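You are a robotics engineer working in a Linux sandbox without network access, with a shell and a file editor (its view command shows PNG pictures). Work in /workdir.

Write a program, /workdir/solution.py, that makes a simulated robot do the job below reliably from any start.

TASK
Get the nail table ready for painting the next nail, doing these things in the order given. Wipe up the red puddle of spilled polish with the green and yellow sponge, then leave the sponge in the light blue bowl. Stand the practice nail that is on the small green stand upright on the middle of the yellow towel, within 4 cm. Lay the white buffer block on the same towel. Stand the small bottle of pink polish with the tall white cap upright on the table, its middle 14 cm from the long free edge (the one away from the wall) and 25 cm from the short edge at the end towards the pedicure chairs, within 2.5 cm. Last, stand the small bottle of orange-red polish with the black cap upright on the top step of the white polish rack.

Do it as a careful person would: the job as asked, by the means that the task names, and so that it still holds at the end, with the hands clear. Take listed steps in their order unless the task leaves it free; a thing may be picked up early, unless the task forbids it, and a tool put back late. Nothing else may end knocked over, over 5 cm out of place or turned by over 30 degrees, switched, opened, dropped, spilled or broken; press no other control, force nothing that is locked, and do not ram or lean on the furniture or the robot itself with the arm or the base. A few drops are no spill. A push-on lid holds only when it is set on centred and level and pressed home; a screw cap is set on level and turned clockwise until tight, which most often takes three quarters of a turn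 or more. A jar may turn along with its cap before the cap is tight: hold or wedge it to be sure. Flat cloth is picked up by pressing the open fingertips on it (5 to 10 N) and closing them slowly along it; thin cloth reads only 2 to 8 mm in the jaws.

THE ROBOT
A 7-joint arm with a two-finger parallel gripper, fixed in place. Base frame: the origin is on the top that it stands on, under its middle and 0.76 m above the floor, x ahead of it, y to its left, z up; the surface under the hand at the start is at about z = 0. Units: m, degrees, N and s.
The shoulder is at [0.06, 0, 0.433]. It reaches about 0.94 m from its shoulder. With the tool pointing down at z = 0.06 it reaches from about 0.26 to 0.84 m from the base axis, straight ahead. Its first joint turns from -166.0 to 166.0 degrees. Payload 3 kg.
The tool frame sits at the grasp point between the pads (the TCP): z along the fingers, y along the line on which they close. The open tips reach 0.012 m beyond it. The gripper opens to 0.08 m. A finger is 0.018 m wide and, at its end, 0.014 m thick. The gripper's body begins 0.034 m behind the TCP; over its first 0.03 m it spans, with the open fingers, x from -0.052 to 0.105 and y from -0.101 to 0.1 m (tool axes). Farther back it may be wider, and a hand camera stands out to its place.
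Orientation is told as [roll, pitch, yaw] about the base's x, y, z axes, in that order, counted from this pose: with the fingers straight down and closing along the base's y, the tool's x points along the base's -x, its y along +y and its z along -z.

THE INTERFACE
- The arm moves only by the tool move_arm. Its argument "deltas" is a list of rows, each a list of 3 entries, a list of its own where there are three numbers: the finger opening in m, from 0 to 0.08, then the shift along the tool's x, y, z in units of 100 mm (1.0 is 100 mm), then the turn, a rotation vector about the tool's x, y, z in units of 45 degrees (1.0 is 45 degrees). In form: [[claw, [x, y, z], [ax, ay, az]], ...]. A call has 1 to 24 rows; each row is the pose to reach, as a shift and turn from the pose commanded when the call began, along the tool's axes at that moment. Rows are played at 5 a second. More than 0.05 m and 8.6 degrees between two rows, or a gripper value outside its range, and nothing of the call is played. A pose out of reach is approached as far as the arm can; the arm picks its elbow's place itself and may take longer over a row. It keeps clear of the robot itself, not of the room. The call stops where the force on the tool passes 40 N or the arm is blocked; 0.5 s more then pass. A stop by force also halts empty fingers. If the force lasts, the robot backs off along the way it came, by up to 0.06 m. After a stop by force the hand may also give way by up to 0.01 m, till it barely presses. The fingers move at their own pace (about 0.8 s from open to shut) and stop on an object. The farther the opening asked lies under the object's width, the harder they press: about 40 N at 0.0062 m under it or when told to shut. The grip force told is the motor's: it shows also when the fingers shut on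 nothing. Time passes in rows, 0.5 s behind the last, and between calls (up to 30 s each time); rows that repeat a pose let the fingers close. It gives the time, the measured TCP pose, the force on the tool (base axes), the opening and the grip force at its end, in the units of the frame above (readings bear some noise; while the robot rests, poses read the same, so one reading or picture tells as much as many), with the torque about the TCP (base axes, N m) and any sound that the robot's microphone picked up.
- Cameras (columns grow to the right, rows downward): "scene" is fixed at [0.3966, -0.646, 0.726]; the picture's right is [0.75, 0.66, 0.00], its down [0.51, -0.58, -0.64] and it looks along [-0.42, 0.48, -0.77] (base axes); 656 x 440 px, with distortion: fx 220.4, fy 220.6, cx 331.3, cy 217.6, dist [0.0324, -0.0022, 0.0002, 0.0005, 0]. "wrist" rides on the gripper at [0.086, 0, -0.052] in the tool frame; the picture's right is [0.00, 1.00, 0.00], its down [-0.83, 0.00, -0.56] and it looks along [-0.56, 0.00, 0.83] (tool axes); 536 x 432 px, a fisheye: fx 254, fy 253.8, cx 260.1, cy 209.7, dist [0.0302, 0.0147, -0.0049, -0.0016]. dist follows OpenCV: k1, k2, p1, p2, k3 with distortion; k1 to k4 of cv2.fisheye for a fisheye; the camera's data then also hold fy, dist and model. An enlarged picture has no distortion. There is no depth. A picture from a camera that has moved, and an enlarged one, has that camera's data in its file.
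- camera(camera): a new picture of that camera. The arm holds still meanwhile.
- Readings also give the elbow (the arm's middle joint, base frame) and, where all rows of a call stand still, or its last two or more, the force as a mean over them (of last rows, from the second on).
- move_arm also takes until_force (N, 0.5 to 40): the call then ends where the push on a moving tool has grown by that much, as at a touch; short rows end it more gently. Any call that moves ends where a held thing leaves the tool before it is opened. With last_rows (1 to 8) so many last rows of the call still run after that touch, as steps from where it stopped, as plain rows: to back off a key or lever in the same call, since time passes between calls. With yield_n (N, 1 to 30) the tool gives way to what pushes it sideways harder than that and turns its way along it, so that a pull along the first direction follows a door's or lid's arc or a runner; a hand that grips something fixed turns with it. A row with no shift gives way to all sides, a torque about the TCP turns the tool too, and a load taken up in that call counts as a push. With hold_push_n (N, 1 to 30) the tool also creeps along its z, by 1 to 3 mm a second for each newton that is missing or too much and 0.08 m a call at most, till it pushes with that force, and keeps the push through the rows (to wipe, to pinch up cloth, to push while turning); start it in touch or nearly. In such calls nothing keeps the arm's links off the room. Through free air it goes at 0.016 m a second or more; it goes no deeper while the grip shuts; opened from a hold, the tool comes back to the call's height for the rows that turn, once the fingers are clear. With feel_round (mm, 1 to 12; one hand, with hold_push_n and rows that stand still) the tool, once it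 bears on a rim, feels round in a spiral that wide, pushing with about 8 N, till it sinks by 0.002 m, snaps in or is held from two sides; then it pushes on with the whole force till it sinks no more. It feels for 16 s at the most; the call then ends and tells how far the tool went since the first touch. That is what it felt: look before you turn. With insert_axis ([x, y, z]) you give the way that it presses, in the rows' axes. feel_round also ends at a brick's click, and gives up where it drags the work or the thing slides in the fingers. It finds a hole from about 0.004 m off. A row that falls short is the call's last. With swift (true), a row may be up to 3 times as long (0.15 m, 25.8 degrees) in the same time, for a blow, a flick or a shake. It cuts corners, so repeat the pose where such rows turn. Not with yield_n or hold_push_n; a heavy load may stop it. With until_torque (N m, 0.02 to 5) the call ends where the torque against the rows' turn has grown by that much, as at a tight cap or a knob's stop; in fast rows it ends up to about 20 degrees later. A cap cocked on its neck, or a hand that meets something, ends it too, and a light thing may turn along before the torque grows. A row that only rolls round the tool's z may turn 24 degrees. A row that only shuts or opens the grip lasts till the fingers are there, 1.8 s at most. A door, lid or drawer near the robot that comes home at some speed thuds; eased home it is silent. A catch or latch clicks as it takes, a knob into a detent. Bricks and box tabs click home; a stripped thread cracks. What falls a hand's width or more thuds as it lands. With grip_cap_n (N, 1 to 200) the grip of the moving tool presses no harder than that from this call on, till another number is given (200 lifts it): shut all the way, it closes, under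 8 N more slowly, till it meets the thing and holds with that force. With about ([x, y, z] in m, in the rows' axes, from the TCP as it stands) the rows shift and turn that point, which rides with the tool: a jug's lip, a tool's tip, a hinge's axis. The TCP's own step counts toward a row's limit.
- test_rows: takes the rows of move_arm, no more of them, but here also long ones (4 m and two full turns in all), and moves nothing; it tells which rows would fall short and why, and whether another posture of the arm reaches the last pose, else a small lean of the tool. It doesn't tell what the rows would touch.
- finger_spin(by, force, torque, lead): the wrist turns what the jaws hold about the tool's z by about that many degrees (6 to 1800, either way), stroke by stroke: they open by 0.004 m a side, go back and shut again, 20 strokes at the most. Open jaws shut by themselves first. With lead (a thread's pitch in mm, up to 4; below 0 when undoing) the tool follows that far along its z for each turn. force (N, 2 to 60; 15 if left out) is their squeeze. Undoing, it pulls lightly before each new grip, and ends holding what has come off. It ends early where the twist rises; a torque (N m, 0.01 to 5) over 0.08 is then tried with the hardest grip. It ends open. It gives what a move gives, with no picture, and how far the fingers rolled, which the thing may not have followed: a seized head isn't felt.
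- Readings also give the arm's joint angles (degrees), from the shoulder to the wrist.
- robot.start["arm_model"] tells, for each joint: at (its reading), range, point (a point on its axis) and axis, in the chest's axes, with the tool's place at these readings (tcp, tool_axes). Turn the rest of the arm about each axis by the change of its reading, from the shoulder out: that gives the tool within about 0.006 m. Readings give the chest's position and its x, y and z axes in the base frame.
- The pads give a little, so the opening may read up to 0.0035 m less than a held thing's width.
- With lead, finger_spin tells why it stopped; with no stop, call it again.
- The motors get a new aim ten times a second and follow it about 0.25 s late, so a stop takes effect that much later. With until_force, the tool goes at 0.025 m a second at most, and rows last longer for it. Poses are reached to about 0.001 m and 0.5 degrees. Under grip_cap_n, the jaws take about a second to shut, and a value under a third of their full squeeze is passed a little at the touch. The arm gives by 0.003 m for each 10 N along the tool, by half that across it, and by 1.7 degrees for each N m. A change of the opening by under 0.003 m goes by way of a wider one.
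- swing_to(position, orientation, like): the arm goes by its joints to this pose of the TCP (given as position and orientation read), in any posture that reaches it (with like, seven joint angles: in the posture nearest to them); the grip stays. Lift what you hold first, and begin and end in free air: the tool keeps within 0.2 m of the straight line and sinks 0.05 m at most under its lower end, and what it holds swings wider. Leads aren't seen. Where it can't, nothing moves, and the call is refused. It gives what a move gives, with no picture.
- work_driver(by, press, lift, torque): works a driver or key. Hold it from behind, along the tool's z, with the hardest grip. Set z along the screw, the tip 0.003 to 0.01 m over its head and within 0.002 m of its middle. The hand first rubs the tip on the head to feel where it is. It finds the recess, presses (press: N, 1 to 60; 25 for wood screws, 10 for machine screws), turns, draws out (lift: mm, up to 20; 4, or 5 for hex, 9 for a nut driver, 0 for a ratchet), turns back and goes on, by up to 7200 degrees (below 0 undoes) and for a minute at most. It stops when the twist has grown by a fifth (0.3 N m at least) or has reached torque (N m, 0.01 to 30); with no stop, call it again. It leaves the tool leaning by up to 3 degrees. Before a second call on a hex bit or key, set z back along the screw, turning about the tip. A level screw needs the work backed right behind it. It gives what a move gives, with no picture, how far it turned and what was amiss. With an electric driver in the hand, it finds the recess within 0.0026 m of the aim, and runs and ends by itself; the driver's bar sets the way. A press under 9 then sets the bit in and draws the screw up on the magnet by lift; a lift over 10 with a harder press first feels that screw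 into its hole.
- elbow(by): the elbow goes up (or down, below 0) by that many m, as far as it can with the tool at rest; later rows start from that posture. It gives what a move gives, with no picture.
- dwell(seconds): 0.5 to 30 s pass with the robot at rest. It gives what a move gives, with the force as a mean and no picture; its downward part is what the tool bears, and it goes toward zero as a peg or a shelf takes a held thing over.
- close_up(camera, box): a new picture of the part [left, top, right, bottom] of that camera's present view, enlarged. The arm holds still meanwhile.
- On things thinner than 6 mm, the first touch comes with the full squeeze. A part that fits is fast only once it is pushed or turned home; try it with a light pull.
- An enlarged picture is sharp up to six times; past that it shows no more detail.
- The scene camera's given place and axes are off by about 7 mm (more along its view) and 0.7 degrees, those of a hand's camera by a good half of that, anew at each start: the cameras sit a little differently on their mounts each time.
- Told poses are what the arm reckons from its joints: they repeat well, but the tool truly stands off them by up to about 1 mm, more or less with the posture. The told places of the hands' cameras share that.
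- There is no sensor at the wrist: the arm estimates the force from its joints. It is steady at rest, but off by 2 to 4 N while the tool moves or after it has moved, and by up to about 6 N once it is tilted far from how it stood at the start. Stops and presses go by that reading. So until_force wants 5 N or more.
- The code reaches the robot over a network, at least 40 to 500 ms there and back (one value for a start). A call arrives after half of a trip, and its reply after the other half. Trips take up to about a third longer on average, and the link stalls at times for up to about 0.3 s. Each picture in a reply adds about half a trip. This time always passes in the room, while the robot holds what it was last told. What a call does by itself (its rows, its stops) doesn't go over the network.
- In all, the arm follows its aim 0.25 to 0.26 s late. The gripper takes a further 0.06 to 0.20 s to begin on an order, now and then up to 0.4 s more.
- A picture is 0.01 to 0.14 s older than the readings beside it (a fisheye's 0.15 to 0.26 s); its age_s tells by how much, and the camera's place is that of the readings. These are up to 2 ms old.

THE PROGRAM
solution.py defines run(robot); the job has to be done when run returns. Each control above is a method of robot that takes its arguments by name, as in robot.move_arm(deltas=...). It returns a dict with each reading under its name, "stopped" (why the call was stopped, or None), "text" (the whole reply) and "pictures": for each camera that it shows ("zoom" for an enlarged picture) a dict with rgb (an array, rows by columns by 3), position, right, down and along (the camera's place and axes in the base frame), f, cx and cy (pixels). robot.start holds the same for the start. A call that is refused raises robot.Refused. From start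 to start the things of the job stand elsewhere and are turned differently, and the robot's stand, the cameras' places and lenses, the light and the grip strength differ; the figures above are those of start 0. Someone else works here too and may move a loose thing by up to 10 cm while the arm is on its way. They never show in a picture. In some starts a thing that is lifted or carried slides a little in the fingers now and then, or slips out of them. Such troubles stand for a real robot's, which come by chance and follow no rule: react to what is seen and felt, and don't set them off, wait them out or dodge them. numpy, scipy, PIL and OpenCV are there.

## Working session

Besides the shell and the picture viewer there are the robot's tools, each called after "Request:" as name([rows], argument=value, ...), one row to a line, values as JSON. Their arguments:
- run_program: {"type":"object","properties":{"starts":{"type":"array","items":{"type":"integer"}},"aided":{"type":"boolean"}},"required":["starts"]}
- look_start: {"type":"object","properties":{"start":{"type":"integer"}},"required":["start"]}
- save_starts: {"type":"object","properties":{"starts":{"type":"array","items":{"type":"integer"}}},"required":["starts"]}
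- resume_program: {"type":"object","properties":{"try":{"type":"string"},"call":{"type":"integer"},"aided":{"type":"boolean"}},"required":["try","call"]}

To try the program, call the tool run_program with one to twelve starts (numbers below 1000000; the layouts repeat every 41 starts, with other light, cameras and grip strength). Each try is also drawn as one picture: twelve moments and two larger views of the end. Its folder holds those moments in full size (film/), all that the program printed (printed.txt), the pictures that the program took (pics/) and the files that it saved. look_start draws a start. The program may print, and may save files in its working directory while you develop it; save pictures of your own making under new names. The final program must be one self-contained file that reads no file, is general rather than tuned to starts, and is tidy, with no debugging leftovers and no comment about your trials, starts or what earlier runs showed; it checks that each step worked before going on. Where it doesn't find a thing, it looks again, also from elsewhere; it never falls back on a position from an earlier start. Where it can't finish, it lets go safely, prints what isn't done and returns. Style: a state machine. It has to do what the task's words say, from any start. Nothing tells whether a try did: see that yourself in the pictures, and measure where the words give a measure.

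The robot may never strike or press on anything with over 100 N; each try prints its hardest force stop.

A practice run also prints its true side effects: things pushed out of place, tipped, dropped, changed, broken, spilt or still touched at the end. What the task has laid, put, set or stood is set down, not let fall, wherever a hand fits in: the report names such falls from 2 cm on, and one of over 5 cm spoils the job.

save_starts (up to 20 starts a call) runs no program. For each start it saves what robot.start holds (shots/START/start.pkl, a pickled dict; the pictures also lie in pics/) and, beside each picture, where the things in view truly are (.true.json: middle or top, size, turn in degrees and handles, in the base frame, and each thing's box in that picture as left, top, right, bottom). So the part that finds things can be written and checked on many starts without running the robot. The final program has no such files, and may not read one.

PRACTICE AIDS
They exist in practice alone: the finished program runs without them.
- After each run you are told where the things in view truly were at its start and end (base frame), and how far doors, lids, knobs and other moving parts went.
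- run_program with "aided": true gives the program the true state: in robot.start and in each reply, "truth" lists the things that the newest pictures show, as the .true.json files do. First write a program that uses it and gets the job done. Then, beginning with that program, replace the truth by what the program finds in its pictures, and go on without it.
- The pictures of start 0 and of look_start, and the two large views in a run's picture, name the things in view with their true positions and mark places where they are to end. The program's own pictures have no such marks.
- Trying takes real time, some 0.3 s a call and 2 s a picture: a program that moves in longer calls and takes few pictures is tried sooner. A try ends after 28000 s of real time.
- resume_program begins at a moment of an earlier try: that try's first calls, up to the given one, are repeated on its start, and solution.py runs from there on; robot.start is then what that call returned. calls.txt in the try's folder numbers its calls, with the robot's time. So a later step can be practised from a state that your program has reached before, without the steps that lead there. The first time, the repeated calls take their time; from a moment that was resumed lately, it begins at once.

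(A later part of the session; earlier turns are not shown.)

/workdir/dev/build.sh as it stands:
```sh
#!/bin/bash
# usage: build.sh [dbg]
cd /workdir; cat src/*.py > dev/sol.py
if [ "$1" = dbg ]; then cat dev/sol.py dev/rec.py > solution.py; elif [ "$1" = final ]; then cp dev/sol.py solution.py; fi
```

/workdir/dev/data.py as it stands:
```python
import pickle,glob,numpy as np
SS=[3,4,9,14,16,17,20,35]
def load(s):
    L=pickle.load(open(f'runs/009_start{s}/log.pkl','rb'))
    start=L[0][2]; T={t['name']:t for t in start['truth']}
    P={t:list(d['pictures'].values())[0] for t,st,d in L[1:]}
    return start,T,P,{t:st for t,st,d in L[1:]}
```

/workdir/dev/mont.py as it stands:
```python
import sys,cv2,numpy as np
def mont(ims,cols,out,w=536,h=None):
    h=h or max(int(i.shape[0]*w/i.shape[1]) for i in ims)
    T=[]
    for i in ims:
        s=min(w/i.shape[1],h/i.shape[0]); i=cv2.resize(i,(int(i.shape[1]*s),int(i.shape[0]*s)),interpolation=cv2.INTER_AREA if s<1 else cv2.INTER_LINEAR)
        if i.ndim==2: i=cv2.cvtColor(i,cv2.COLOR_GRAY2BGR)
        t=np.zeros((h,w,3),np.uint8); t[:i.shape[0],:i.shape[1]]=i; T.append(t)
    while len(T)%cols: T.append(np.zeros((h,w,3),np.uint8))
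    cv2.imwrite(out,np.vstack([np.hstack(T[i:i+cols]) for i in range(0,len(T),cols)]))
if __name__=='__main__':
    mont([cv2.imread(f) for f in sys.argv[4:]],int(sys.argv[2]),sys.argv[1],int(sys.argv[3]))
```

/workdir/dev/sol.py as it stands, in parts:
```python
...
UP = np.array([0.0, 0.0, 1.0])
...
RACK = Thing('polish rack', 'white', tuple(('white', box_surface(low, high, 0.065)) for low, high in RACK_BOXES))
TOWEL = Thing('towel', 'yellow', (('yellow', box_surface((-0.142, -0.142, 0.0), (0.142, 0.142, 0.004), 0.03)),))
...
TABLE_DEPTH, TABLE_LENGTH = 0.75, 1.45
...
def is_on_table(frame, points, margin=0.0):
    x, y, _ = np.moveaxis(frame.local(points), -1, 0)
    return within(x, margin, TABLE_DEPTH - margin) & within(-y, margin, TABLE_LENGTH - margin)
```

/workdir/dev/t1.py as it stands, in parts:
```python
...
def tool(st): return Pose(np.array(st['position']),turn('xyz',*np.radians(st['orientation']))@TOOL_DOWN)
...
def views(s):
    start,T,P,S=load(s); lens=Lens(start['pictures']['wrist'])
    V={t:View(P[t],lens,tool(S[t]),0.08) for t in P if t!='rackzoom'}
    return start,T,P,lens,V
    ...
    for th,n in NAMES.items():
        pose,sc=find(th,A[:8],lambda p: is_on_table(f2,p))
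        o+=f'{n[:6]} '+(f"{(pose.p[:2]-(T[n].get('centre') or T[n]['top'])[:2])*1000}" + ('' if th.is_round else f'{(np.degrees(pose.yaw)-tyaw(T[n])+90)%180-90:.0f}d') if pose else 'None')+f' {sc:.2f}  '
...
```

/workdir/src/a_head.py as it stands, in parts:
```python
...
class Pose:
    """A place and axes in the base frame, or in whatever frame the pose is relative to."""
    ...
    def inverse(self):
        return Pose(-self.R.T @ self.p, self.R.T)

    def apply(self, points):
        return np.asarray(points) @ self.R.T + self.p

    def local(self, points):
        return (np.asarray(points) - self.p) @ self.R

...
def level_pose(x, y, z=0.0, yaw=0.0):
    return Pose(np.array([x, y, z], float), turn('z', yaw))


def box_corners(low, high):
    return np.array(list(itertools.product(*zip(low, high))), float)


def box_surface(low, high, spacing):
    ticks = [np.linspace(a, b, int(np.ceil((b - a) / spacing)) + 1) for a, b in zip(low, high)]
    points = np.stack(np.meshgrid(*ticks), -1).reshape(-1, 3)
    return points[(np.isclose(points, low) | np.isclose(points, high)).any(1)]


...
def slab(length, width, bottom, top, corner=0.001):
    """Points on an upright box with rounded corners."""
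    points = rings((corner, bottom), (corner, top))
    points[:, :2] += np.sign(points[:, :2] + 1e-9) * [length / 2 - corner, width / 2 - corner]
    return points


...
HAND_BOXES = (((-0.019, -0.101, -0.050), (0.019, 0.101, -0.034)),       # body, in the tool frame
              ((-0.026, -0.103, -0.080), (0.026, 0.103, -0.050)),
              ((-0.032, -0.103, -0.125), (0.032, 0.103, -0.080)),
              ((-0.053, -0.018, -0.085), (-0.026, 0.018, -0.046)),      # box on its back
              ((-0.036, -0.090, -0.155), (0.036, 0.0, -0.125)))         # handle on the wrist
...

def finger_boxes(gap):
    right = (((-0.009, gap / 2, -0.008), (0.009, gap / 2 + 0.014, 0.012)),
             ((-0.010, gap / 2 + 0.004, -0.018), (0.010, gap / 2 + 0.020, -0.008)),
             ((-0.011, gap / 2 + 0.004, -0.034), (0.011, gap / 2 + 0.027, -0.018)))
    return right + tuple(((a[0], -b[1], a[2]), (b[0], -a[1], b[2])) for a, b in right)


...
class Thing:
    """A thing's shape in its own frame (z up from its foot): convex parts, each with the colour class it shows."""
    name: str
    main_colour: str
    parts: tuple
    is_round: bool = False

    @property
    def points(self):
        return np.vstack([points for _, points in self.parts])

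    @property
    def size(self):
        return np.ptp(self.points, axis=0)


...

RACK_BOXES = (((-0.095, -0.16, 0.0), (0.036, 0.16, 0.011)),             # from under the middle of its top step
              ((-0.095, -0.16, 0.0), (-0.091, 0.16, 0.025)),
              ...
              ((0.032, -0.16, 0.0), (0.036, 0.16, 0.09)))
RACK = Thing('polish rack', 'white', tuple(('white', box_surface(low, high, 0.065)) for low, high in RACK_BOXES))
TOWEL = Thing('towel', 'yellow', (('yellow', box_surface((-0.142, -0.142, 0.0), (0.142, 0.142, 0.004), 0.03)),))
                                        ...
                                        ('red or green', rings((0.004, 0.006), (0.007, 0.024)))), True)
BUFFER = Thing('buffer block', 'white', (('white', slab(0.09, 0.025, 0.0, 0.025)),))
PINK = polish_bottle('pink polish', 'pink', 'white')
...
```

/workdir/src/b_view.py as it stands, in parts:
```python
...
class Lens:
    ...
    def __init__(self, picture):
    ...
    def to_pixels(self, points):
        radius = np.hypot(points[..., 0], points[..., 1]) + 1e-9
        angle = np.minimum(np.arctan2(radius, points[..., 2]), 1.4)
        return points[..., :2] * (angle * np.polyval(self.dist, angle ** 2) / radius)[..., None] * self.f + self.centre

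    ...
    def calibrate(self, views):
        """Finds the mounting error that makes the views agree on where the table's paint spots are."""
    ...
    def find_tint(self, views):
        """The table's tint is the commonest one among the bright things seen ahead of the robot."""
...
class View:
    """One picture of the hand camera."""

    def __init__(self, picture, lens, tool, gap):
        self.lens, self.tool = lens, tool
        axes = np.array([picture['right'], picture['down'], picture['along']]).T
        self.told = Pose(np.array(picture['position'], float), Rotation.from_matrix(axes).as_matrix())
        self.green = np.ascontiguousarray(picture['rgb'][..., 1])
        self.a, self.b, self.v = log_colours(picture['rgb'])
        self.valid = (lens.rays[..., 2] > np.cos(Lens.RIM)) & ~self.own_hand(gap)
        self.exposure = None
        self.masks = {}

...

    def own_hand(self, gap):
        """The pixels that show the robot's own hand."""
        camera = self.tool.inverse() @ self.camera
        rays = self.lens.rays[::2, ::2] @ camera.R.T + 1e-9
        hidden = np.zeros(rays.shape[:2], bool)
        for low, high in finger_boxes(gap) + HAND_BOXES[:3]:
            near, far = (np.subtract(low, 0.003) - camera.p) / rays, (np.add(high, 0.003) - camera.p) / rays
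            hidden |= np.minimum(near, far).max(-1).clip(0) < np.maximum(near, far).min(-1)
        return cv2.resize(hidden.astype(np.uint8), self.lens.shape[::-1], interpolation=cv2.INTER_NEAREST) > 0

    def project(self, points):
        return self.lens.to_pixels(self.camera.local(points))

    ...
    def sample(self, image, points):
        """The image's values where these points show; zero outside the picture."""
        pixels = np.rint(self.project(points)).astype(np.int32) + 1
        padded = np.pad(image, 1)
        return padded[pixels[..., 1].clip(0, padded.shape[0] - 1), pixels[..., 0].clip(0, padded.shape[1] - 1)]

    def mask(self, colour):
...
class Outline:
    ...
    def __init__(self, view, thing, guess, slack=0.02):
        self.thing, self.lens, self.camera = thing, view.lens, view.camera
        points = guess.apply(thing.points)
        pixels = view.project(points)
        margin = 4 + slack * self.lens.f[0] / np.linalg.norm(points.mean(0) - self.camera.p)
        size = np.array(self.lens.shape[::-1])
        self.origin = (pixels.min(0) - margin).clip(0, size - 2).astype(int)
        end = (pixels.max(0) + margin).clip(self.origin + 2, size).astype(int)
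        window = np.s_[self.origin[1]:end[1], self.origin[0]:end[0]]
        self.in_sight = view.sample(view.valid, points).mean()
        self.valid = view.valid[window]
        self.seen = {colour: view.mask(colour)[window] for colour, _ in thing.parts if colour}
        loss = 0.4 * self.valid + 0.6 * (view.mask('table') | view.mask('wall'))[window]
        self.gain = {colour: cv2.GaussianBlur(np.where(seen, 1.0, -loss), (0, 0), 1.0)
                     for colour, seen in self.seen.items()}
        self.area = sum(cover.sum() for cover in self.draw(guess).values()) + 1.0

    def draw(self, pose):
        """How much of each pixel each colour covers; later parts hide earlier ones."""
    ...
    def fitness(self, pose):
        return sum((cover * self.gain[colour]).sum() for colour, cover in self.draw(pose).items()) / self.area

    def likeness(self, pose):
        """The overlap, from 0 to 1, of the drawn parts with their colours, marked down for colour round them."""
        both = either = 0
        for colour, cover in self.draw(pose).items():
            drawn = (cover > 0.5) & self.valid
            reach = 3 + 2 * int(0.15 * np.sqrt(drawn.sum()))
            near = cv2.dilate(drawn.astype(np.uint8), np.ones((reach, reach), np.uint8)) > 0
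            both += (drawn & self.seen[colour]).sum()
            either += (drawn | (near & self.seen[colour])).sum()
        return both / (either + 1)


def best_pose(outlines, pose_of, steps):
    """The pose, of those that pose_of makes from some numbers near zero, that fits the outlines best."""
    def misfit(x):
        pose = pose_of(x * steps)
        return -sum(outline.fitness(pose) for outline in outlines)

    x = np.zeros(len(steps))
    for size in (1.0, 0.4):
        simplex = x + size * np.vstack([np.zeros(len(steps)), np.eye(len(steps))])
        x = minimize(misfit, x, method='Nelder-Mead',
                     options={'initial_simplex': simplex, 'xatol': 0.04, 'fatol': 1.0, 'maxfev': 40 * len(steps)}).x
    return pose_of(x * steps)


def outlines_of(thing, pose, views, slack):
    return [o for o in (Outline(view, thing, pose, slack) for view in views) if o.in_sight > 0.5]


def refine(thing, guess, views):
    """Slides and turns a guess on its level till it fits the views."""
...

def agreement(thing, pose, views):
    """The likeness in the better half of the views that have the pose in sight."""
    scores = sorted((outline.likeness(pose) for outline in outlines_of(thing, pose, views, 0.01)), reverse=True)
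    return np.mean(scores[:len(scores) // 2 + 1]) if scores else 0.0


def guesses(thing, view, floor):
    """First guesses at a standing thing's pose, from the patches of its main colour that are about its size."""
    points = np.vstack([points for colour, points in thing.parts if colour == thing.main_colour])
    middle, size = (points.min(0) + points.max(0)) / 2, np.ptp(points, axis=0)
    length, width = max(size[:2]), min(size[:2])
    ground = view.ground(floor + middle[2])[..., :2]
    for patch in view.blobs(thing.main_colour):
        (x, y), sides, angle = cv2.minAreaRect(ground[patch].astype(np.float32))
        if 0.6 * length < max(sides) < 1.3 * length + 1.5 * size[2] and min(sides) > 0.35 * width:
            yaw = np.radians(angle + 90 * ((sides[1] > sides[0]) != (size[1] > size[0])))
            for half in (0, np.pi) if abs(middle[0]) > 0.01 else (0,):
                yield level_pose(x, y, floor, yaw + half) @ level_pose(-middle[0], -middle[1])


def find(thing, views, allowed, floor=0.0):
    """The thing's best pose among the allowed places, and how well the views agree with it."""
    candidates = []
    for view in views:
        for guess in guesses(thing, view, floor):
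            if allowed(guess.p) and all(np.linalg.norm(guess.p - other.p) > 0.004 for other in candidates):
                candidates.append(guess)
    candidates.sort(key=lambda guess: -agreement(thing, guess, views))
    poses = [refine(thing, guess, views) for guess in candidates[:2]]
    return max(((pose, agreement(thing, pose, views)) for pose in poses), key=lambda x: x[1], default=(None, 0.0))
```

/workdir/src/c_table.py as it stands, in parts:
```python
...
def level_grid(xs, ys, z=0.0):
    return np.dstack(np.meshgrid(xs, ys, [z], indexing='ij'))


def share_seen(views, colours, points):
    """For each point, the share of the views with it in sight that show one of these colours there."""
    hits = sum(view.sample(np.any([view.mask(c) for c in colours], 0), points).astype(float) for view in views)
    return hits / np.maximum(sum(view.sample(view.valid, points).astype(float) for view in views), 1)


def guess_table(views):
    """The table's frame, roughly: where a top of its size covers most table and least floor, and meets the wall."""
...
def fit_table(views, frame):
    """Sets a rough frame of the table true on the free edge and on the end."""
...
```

```bash
cd /workdir; python3 - <<'E'
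s=open('src/b_view.py').read()
a=s.index("        loss = 0.4"); b=s.index("        self.area =")
s=s[:a]+'''        self.bare = (view.mask('table') | view.mask('wall'))[window]
        self.loss = 0.4 * self.valid + 0.6 * self.bare
        self.gain = {colour: cv2.GaussianBlur(np.where(seen, 1.0, -self.loss), (0, 0), 1.0)
                     for colour, seen in self.seen.items()}
'''+s[b:]
a=s.index("    def likeness("); b=s.index("def best_pose")
s=s[:a]+'''    def likeness(self, pose):
        """The overlap, from 0 to 1, of the drawn parts with their colours, marked down for colour round them."""
        hits = misses = 0
        for colour, cover in self.draw(pose).items():
            drawn, seen = cover > 0.5, self.seen[colour]
            reach = 3 + 2 * int(0.15 * np.sqrt(drawn.sum()))
            near = cv2.dilate(drawn.astype(np.uint8), np.ones((reach, reach), np.uint8)) > 0
            hits += (drawn & seen).sum()
            misses += self.loss[drawn & ~seen].sum() + (near & seen & ~drawn).sum()
        return hits / (hits + misses + 1)

    def see_through(self, pose):
        """The share of the drawn thing through which bare table or wall shows."""
        drawn = sum(self.draw(pose).values()) > 0.9
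        return (drawn & self.bare).sum() / (drawn.sum() + 1)


'''+s[b:]
a=s.index("def agreement("); b=s.index("def guesses")
s=s[:a]+'''def agreement(thing, pose, views):
    """The likeness in the better half of the views that have the pose in sight, less what shows through."""
    outlines = outlines_of(thing, pose, views, 0.01)
    if not outlines:
        return 0.0
    scores = sorted((outline.likeness(pose) for outline in outlines), reverse=True)
    return np.mean(scores[:len(scores) // 2 + 1]) - np.mean([outline.see_through(pose) for outline in outlines])


'''+s[b:]
open('src/b_view.py','w').write(s)
E
dev/build.sh; python3 dev/t1.py | grep -v cal
cat > dev/t4.py <<'E'
import sys; sys.path.insert(0,'dev')
from t1 import *
np.set_printoptions(precision=1,suppress=True,linewidth=200)
O=[]
for s in SS:
    start,T,P,lens,V=views(s); A=list(V.values()); lens.find_tint(A[:3]); lens.calibrate(A[:8])
    t=T['top step of the polish rack']; pose=level_pose(*t['top'][:2],0,np.radians(t['yaw']))
    O+=[(o,pose) for o in outlines_of(RACK,pose,A[:8],0.03) if o.in_sight>.7]
def mk(x):
    lip,lh,fr,bk,bh,hl,th=x/1000
    B=(((lip,-hl,0),(bk,hl,.011)),((lip,-hl,0),(lip+.004,hl,lh)),((fr,-hl,0),(bk,hl,th)),((bk-.004,-hl,0),(bk,hl,bh)))
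    return Thing('r','white',tuple(('white',box_surface(a,b,.065)) for a,b in B))
def f(x):
    t=mk(x); r=0
    for o,p in O: o.thing=t; r-=o.fitness(p)
    return r
x=np.array([-95,25,-30,36,90,160,61.])
r=minimize(f,x,method='Nelder-Mead',options={'initial_simplex':x+4*np.vstack([np.zeros(7),np.eye(7)]),'maxfev':300}); print(len(O),r.x,f(x),r.fun)
E
python3 dev/t4.py
```

```text
   sponge [-0.4  0.6]0d 0.94  soak b [-1.8 -2.3] 0.79  practi [0.2 1. ] 0.61  white  [-0.2  0.9]-0d 0.66  pink p [-0.8  0.6] 0.58  coral  [0.7 0.7] 0.57  yellow [9.4 5.3]-0d 0.84  top st [ 2.8 -2. ]0d 0.79   1.4
   sponge [ 0.9 -0.6]0d 0.96  soak b [ 1.  -0.2] 0.86  practi [0.7 0.3] 0.67  white  [0.7 0.3]0d 0.80  pink p [ 0.1 -0.6] 0.75  coral  [ 0.1 -0.5] 0.73  yellow [3.9 6.4]-0d 0.90  top st [5.5 0.1]0d 0.80   1.3
   sponge [-0.6  0.8]1d 0.94  soak b [-0.6  1.5] 0.82  practi [-0.5  1.1] 0.61  white  [0.4 0.8]-1d 0.80  pink p [-1.8  1.2] 0.70  coral  [-0.7  0.8] 0.59  yellow [ 4.2 10.5]-1d 0.90  top st [3.2 1.6]0d 0.79   1.4
   sponge [0.2 1.2]-0d 0.93  soak b [0.8 1. ] 0.75  practi [0.6 0.8] 0.64  white  [0.4 1.9]0d 0.78  pink p [-0.3  1.3] 0.77  coral  [0.1 1.6] 0.65  yellow [4.4 7.6]-1d 0.91  top st [4.8 1.8]0d 0.81   1.3
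   sponge [0.9 1. ]-0d 0.95  soak b [0.9 1.6] 0.83  practi [1.3 1.1] 0.65  white  [624.2 332.2]-61d 0.58  pink p [-0.  1.] 0.77  coral  [0.4 1.2] 0.71  yellow [5.6 8.1]-1d 0.91  top st [4.1 1.6]0d 0.79   1.3
   sponge [ 0.3 -1.1]-0d 0.95  soak b [-0.   0.3] 0.85  practi [0.7 0.1] 0.66  white  [-1.5 -0.1]1d 0.63  pink p [ 0.2 -0.1] 0.58  coral  [ 0.5 -0.4] 0.64  yellow [4.5 9.8]0d 0.83  top st [-50.    2.4]-1d 0.68   1.3
   sponge [ 1.4 -1.4]0d 0.95  soak b [ 2.1 -1.7] 0.81  practi [ 0.7 -0.7] 0.63  white  [404.6 -87.5]19d 0.55  pink p [ 0.7 -1. ] 0.55  coral  [ 1.4 -0.5] 0.67  yellow [10.6  3.8]-1d 0.84  top st [ 4.6 -3.4]1d 0.78   1.4
   sponge [-0.5  0.8]-1d 0.92  soak b [0.4 1. ] 0.78  practi [-0.1  0.8] 0.64  white  [0.2 2.1]-0d 0.83  pink p [-0.7 -0.2] 0.60  coral  [-0.6  1. ] 0.59  yellow [3.4 4.8]-1d 0.90  top st [ 3.2 -1.2]0d 0.79   1.3
45 [-88.3  14.2 -29.   35.8  87.8 158.1  65.5] -21.7480309988096 -22.924550747764005
```

```bash
cd /workdir; cat > dev/t5.py <<'E'
import sys; sys.path.insert(0,'dev')
from t1 import *
ims=[]
for s in (3,17,20,16):
    start,T,P,lens,V=views(s); A=list(V.values()); lens.find_tint(A[:3]); lens.calibrate(A[:8])
    c=T['white buffer block']['centre']; r1=[];r2=[]
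    for k,v in V.items():
        u=v.project(np.array(c)).astype(int); im=cv2.cvtColor(P[k]['rgb'],cv2.COLOR_RGB2BGR).copy()
        o=im.copy(); o[v.mask('white')]=(255,0,255); o[v.mask('wall')]=(255,160,0); o[v.mask('table')]=(0,200,0)
        cr=lambda i: cv2.resize(cv2.getRectSubPix(i,(100,100),tuple(map(float,u))),(200,200),interpolation=cv2.INTER_NEAREST)
        r1.append(cr(im)); r2.append(cr(o))
    ims+=(r1+[r1[0]*0]*9)[:9]+(r2+[r1[0]*0]*9)[:9]
mont(ims,9,'dev/m.png',200)
E
python3 dev/t5.py
```

```text
(no output)
```

View /workdir/dev/m.png

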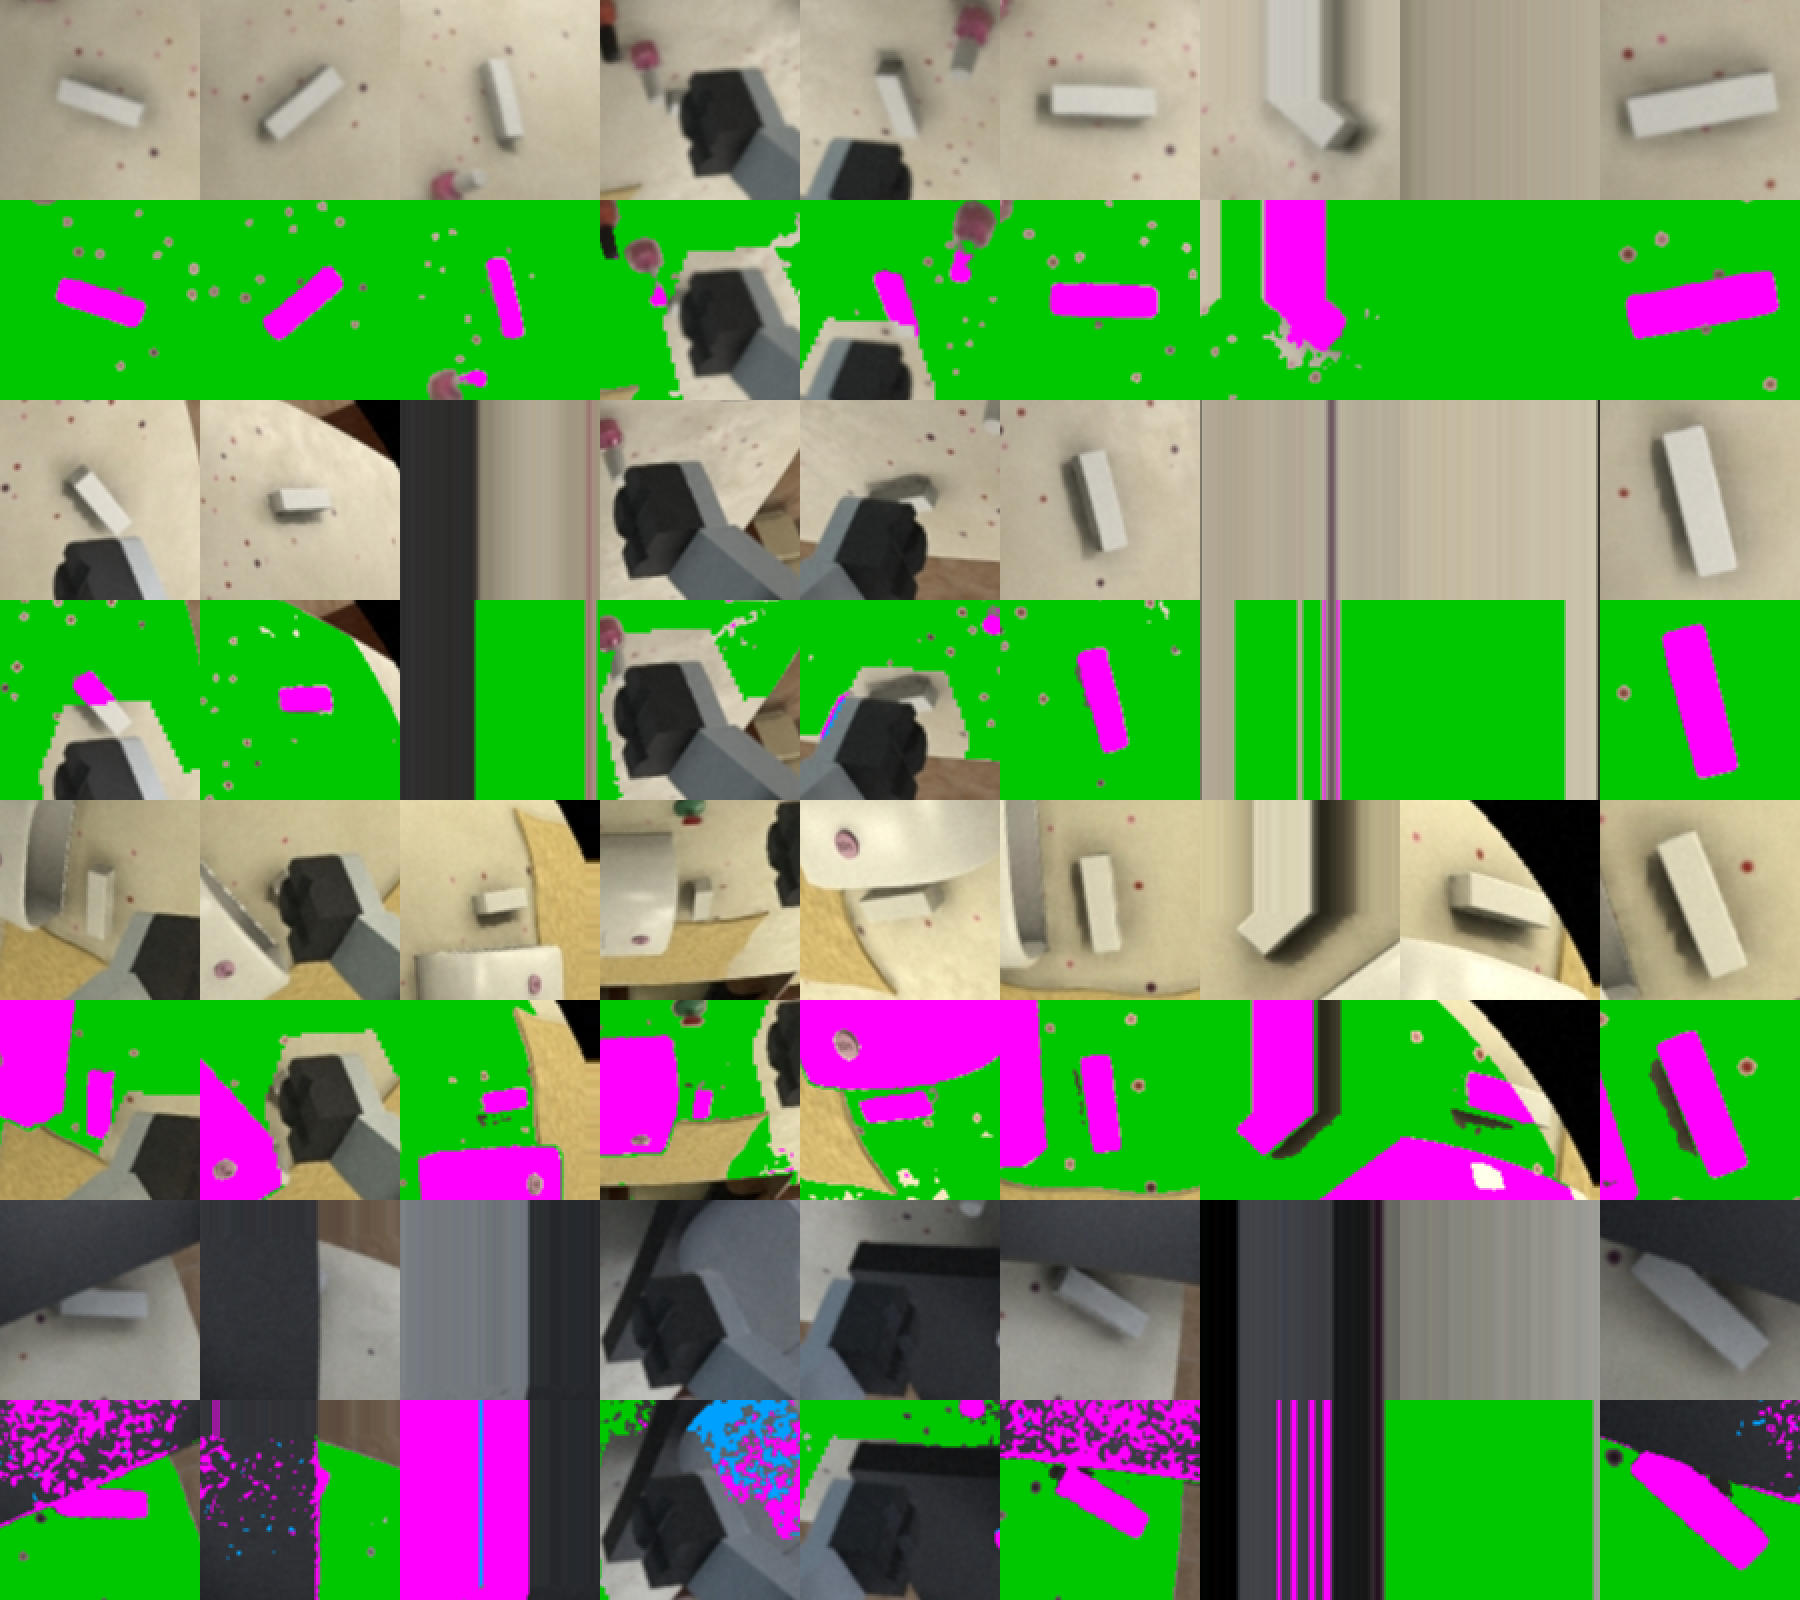

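```bash
cd /workdir; python3 - <<'E'
s=open('src/a_head.py').read()
s=s.replace("BUFFER = Thing('buffer block', 'white', (('white', slab(0.09, 0.025, 0.0, 0.025)),))",
"BUFFER = Thing('buffer block', 'white', ((None, slab(0.09, 0.025, 0.0, 0.025)),\n                                         ('white', slab(0.09, 0.025, 0.022, 0.025))))")
a=s.index("PLATE = "); b=s.index("\n\ndef finger_boxes")
s=s[:a]+'''STAND_BOXES = (((-0.2, -0.125, 0.075), (0.14, 0.215, 0.1)),             # the robot's plate, in the base frame
               ((-0.12, -0.08, 0.1), (0.125, 0.08, 0.5)),               # the arm's foot
               ((-0.19, 0.125, 0.1), (-0.11, 0.205, 1.5)),              # the pole
               ((-0.1, -0.1, 0.0), (0.1, 0.1, 0.075)))                  # under the plate
BASE = Pose(np.zeros(3), np.eye(3))
'''+s[b:]
s=s.replace('''convex parts, each with the colour class it shows."""''','''convex parts, each with its colour class or None."""''')
open('src/a_head.py','w').write(s)
s=open('src/b_view.py').read()
s=s.replace("def __init__(self, picture, lens, tool, gap):\n        self.lens, self.tool = lens, tool","def __init__(self, picture, lens, screens):\n        self.lens = lens")
s=s.replace('''    """One picture of the hand camera."""''','''    """One picture of the hand camera. Screens are the (frame, box) pairs that stand in the way, like the hand."""''')
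s=s.replace("& ~self.own_hand(gap)","& ~self.hidden_by(screens)")
a=s.index("    def own_hand"); b=s.index("    def project")
s=s[:a]+'''    def hidden_by(self, screens):
        hidden = np.zeros(self.lens.rays[::2, ::2].shape[:2], bool)
        for frame, (low, high) in screens:
            camera = frame.inverse() @ self.camera
            rays = self.lens.rays[::2, ::2] @ camera.R.T + 1e-9
            near, far = (np.subtract(low, 0.003) - camera.p) / rays, (np.add(high, 0.003) - camera.p) / rays
            hidden |= np.minimum(near, far).max(-1).clip(0) < np.maximum(near, far).min(-1)
        return cv2.resize(hidden.astype(np.uint8), self.lens.shape[::-1], interpolation=cv2.INTER_NEAREST) > 0

'''+s[b:]
a=s.index("        self.area ="); b=s.index("    def likeness(")
s=s[:a]+'''        self.gain[None] = 0.5 * self.gain[thing.main_colour].clip(0)
        self.area = sum(cover.sum() for cover in self.draw(guess).values()) + 1.0

    def draw(self, pose):
        """How much of each pixel each colour covers; later parts hide earlier ones."""
        in_camera = self.camera.inverse() @ pose
        covers = {colour: np.zeros(self.valid.shape, np.uint8) for colour, _ in self.thing.parts}
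        for colour, points in self.thing.parts:
            pixels = self.lens.to_pixels(in_camera.apply(points)) - self.origin
            hull = cv2.convexHull(np.rint(pixels * 16).astype(np.int32))
            for other, cover in covers.items():
                cv2.fillConvexPoly(cover, hull, 255 * (other == colour), cv2.LINE_AA, 4)
        return {colour: cover / np.float32(255) for colour, cover in covers.items()}

    def fitness(self, pose):
        return sum(np.vdot(cover, self.gain[colour]) for colour, cover in self.draw(pose).items()) / self.area

'''+s[b:]
a=s.index("        hits = misses = 0"); b=s.index("def best_pose")
s=s[:a]+'''        covers, hits, misses = self.draw(pose), 0, 0
        outside = sum(covers.values()) < 0.5
        for colour, seen in self.seen.items():
            drawn = covers[colour] > 0.5
            reach = 3 + 2 * int(0.25 * np.sqrt(drawn.sum()))
            near = cv2.dilate(drawn.astype(np.uint8), np.ones((reach, reach), np.uint8)) > 0
            hits += (drawn & seen).sum()
            misses += self.loss[drawn & ~seen].sum() + (near & seen & outside).sum()
        return hits / (hits + misses + 1)

    def see_through(self, pose):
        """The share of the coloured parts through which bare table or wall shows."""
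        drawn = sum(cover for colour, cover in self.draw(pose).items() if colour) > 0.9
        return (drawn & self.bare).sum() / (drawn.sum() + 1)


'''+s[b:]
s=s.replace("np.where(seen, 1.0, -self.loss), (0, 0), 1.0)","np.where(seen, 1, -self.loss).astype(np.float32), (0, 0), 1.0)")
s=s.replace("if allowed(guess.p) and all(np.linalg.norm(guess.p - other.p) > 0.004 for other in candidates):","if allowed(guess) and all(np.linalg.norm(guess.p - other.p) > 0.004 for other in candidates):")
s=s.replace("best pose among the allowed places","best pose among the allowed ones")
open('src/b_view.py','w').write(s)
s=open('dev/t1.py').read()
s=s.replace("View(P[t],lens,tool(S[t]),0.08)","View(P[t],lens,[(tool(S[t]),b) for b in finger_boxes(0.08)+HAND_BOXES[:3]]+[(BASE,b) for b in STAND_BOXES])")
s=s.replace("is_on_table(f2,p)","is_on_table(f2,p.p) and (th is not RACK or p.R[:,0]@f2.R[:,0]>0)")
open('dev/t1.py','w').write(s)
s=open('src/a_head.py').read()
a=s.index("RACK_BOXES = "); b=s.index("RACK = Thing")
s=s[:a]+'''RACK_BOXES = (((-0.090, -0.16, 0.0), (0.036, 0.16, 0.011)),             # from under the middle of its top step
              ((-0.090, -0.16, 0.0), (-0.086, 0.16, 0.018)),
              ((-0.029, -0.16, 0.0), (0.032, 0.16, 0.063)),
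              ((0.032, -0.16, 0.0), (0.036, 0.16, 0.088)))
'''+s[b:]
open('src/a_head.py','w').write(s)
E
dev/build.sh; python3 dev/t1.py | grep -v cal
```

```text
   sponge [-0.5  0.2]-0d 0.95  soak b [-1.6 -2. ] 0.79  practi [-0.3 -0.5] 0.73  white  [-0.9  0.6]-0d 0.96  pink p [-1.   0.4] 0.59  coral  [ 0.2 -0.1] 0.61  yellow [9.4 5.3]-0d 0.84  top st [0.3 0.3]-0d 0.81   1.6
   sponge [ 0.7 -0.8]0d 0.96  soak b [ 1.  -0.2] 0.86  practi [0.4 0.2] 0.79  white  [ 0.5 -1.1]1d 0.93  pink p [ 0.1 -0.4] 0.75  coral  [ 0.1 -0.4] 0.76  yellow [4.1 5.7]-0d 0.90  top st [ 1.9 -0.9]0d 0.83   1.4
   sponge [-0.5  0.5]0d 0.95  soak b [-0.7  1.6] 0.82  practi [-0.7  1.7] 0.70  white  [-2.   1.6]-0d 0.92  pink p [-1.9  1.2] 0.71  coral  [-0.6  0.7] 0.63  yellow [ 4.3 10.4]-1d 0.90  top st [-0.1  1.2]0d 0.82   1.4
   sponge [0.2 1.4]-0d 0.94  soak b [0.8 1. ] 0.75  practi [1.1 1.1] 0.76  white  [0.1 1.4]-0d 0.96  pink p [-0.3  1.2] 0.77  coral  [-0.3  1.6] 0.69  yellow [4.3 7.8]-1d 0.91  top st [1.4 1.4]0d 0.85   1.3
   sponge [1.  0.7]-0d 0.96  soak b [0.8 1.4] 0.83  practi [1.4 2. ] 0.76  white  [2.3 0.7]-1d 0.97  pink p [ 0.4 -0.4] 0.77  coral  [0.3 1. ] 0.74  yellow [5.3 7.8]-0d 0.91  top st [0.4 1.1]-0d 0.82   1.3
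   sponge [ 0.4 -0.8]-0d 0.96  soak b [0.2 0.3] 0.85  practi [ 0.8 -0.4] 0.77  white  [ 0.4 -0.6]1d 0.96  pink p [ 0.2 -0.1] 0.59  coral  [0.6 0.1] 0.67  yellow [4.5 9.8]0d 0.83  top st [1.  1.4]0d 0.79   1.3
   sponge [ 1.3 -1.5]-0d 0.95  soak b [ 2.1 -1.7] 0.81  practi [ 0.8 -0.2] 0.75  white  [0.2 1.5]-0d 0.87  pink p [ 0.8 -0.4] 0.56  coral  [ 1.1 -0.7] 0.72  yellow [10.8  4.1]-0d 0.84  top st [ 2.3 -1.4]1d 0.80   1.4
   sponge [0.2 0.7]-1d 0.93  soak b [0.4 1. ] 0.78  practi [ 187.3 -173.2] 0.60  white  [-0.5  1.2]0d 0.97  pink p [-0.7  1.1] 0.61  coral  [-0.7  0.9] 0.63  yellow [3.9 4.9]-1d 0.90  top st [-0.3 -1.1]-0d 0.82   1.4
```

```bash
cd /workdir; python3 - <<'E'
s=open('src/b_view.py').read()
a=s.index("    candidates = []\n    for view in views:")
s=s[:a]+'''    candidates = [guess for view in views for guess in guesses(thing, view, floor) if allowed(guess)]
    leaders = []
    for guess in sorted(candidates, key=lambda guess: -agreement(thing, guess, views)):
        if len(leaders) < 4 and all(np.linalg.norm(guess.p - other.p) > 0.02 for other in leaders):
            leaders.append(refine(thing, guess, views))
    return max(((pose, agreement(thing, pose, views)) for pose in leaders), key=lambda x: x[1], default=(None, 0.0))
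'''
open('src/b_view.py','w').write(s)
E
cat >> src/c_table.py <<'E'


def dilate(image, cells):
    return cv2.dilate(image, cv2.getStructuringElement(cv2.MORPH_ELLIPSE, (2 * cells + 1, 2 * cells + 1)))


class Chart:
    """A grid of cells over the table, for maps of what lies and stands on it."""
    CELL = 0.004

    def __init__(self, table):
        self.frame = table @ level_pose(-0.1, -TABLE_LENGTH - 0.1)
        self.points = self.frame.apply(level_grid(np.arange(0, TABLE_DEPTH + 0.12, self.CELL),
                                                  np.arange(0, TABLE_LENGTH + 0.2, self.CELL)))
        self.shape = self.points.shape[:2]
        self.table = table
        self.on_table = is_on_table(table, self.points)

    def cells(self, points):
        cells = np.rint(self.frame.local(points)[..., :2] / self.CELL).astype(np.int32)
        return cells[..., 0].clip(0, self.shape[0] - 1), cells[..., 1].clip(0, self.shape[1] - 1)

    def footprint(self, points, margin=0.0):
        """The cells under the convex hull of some points."""
        hull = cv2.convexHull(np.rint(self.frame.local(points)[:, 1::-1] / self.CELL * 16).astype(np.int32))
        cover = cv2.fillConvexPoly(np.zeros(self.shape, np.uint8), hull, 1, cv2.LINE_8, 4)
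        return dilate(cover, round(margin / self.CELL)) > 0

    def background(self, view, flat):
        """The pixels that show the bare table, the wall, the floor or the flat things at these cells."""
        ground = view.ground()
        on_table, behind = is_on_table(self.table, ground, -0.01), self.table.local(ground)[..., 0] > TABLE_DEPTH
        clear = (on_table & view.mask('table') | behind & view.mask('wall')
                 | ~on_table & ~behind & view.mask('floor')
                 | flat[self.cells(ground)] & (view.mask('yellow') | view.mask('reddish')))
        return cv2.erode(clear.astype(np.uint8), np.ones((3, 3), np.uint8)) > 0

    def carve(self, views, flat):
        """Heights of what stands on the table: the space above it that no view shows to be empty."""
        backgrounds = [self.background(view, flat) for view in views]
        plate = self.footprint(box_corners(*STAND_BOXES[0]), 0.012)
        heights, filled = np.zeros(self.shape, np.float32), self.on_table
        for z in np.arange(0.008, 0.3, 0.008):
            filled = (dilate(filled.astype(np.uint8), 1) > 0) & self.on_table & ~(plate & (z > 0.02))
            points = self.points[filled] + z * UP
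            filled[filled] = ~np.any([view.sample(clear, points) for view, clear in zip(views, backgrounds)], 0)
            filled = cv2.morphologyEx(filled.astype(np.uint8), cv2.MORPH_OPEN, np.ones((2, 2), np.uint8),
                                      anchor=(-1, -1)) > 0
            heights[filled] = z + 0.004
        return heights
E
cat > dev/t6.py <<'E'
import sys; sys.path.insert(0,'dev')
from t1 import *
import matplotlib
E
cat > dev/t6.py <<'E'
import sys; sys.path.insert(0,'dev')
from t1 import *
def hshow(H):
    im=cv2.applyColorMap((H/0.25*255).clip(0,255).astype(np.uint8),cv2.COLORMAP_TURBO); im[H<=0]=255
    return cv2.resize(im[::-1,::-1],None,fx=2,fy=2,interpolation=cv2.INTER_NEAREST)
if __name__=='__main__':
  ims=[]
  for s in SS:
    start,T,P,lens,V=views(s); A=list(V.values())[:8]; lens.find_tint(A[:3]); lens.calibrate(A); f=fit_table(A,guess_table(A[:3]))
    t0=time.time(); ch=Chart(f); tw,_=find(TOWEL,A,lambda p:is_on_table(f,p.p))
    red=share_seen(A,('red',),ch.points)>.6; lab,n=ndimage.label(red&ch.on_table); red=lab==1+np.bincount(lab.ravel())[1:].argmax()
    flat=ch.footprint(tw.apply(TOWEL.points),.02)|(dilate(red.astype(np.uint8),3)>0)
    H=ch.carve(A,flat); print(s,time.time()-t0); ims.append(hshow(H))
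  mont(ims,2,'dev/m.png',826)
E
dev/build.sh; python3 dev/t6.py
```

```text
3 0.5703272819519043
4 0.5120246410369873
9 0.5322301387786865
14 0.6021716594696045
16 0.5628161430358887
17 0.5748355388641357
20 0.6142196655273438
35 0.6225786209106445
```

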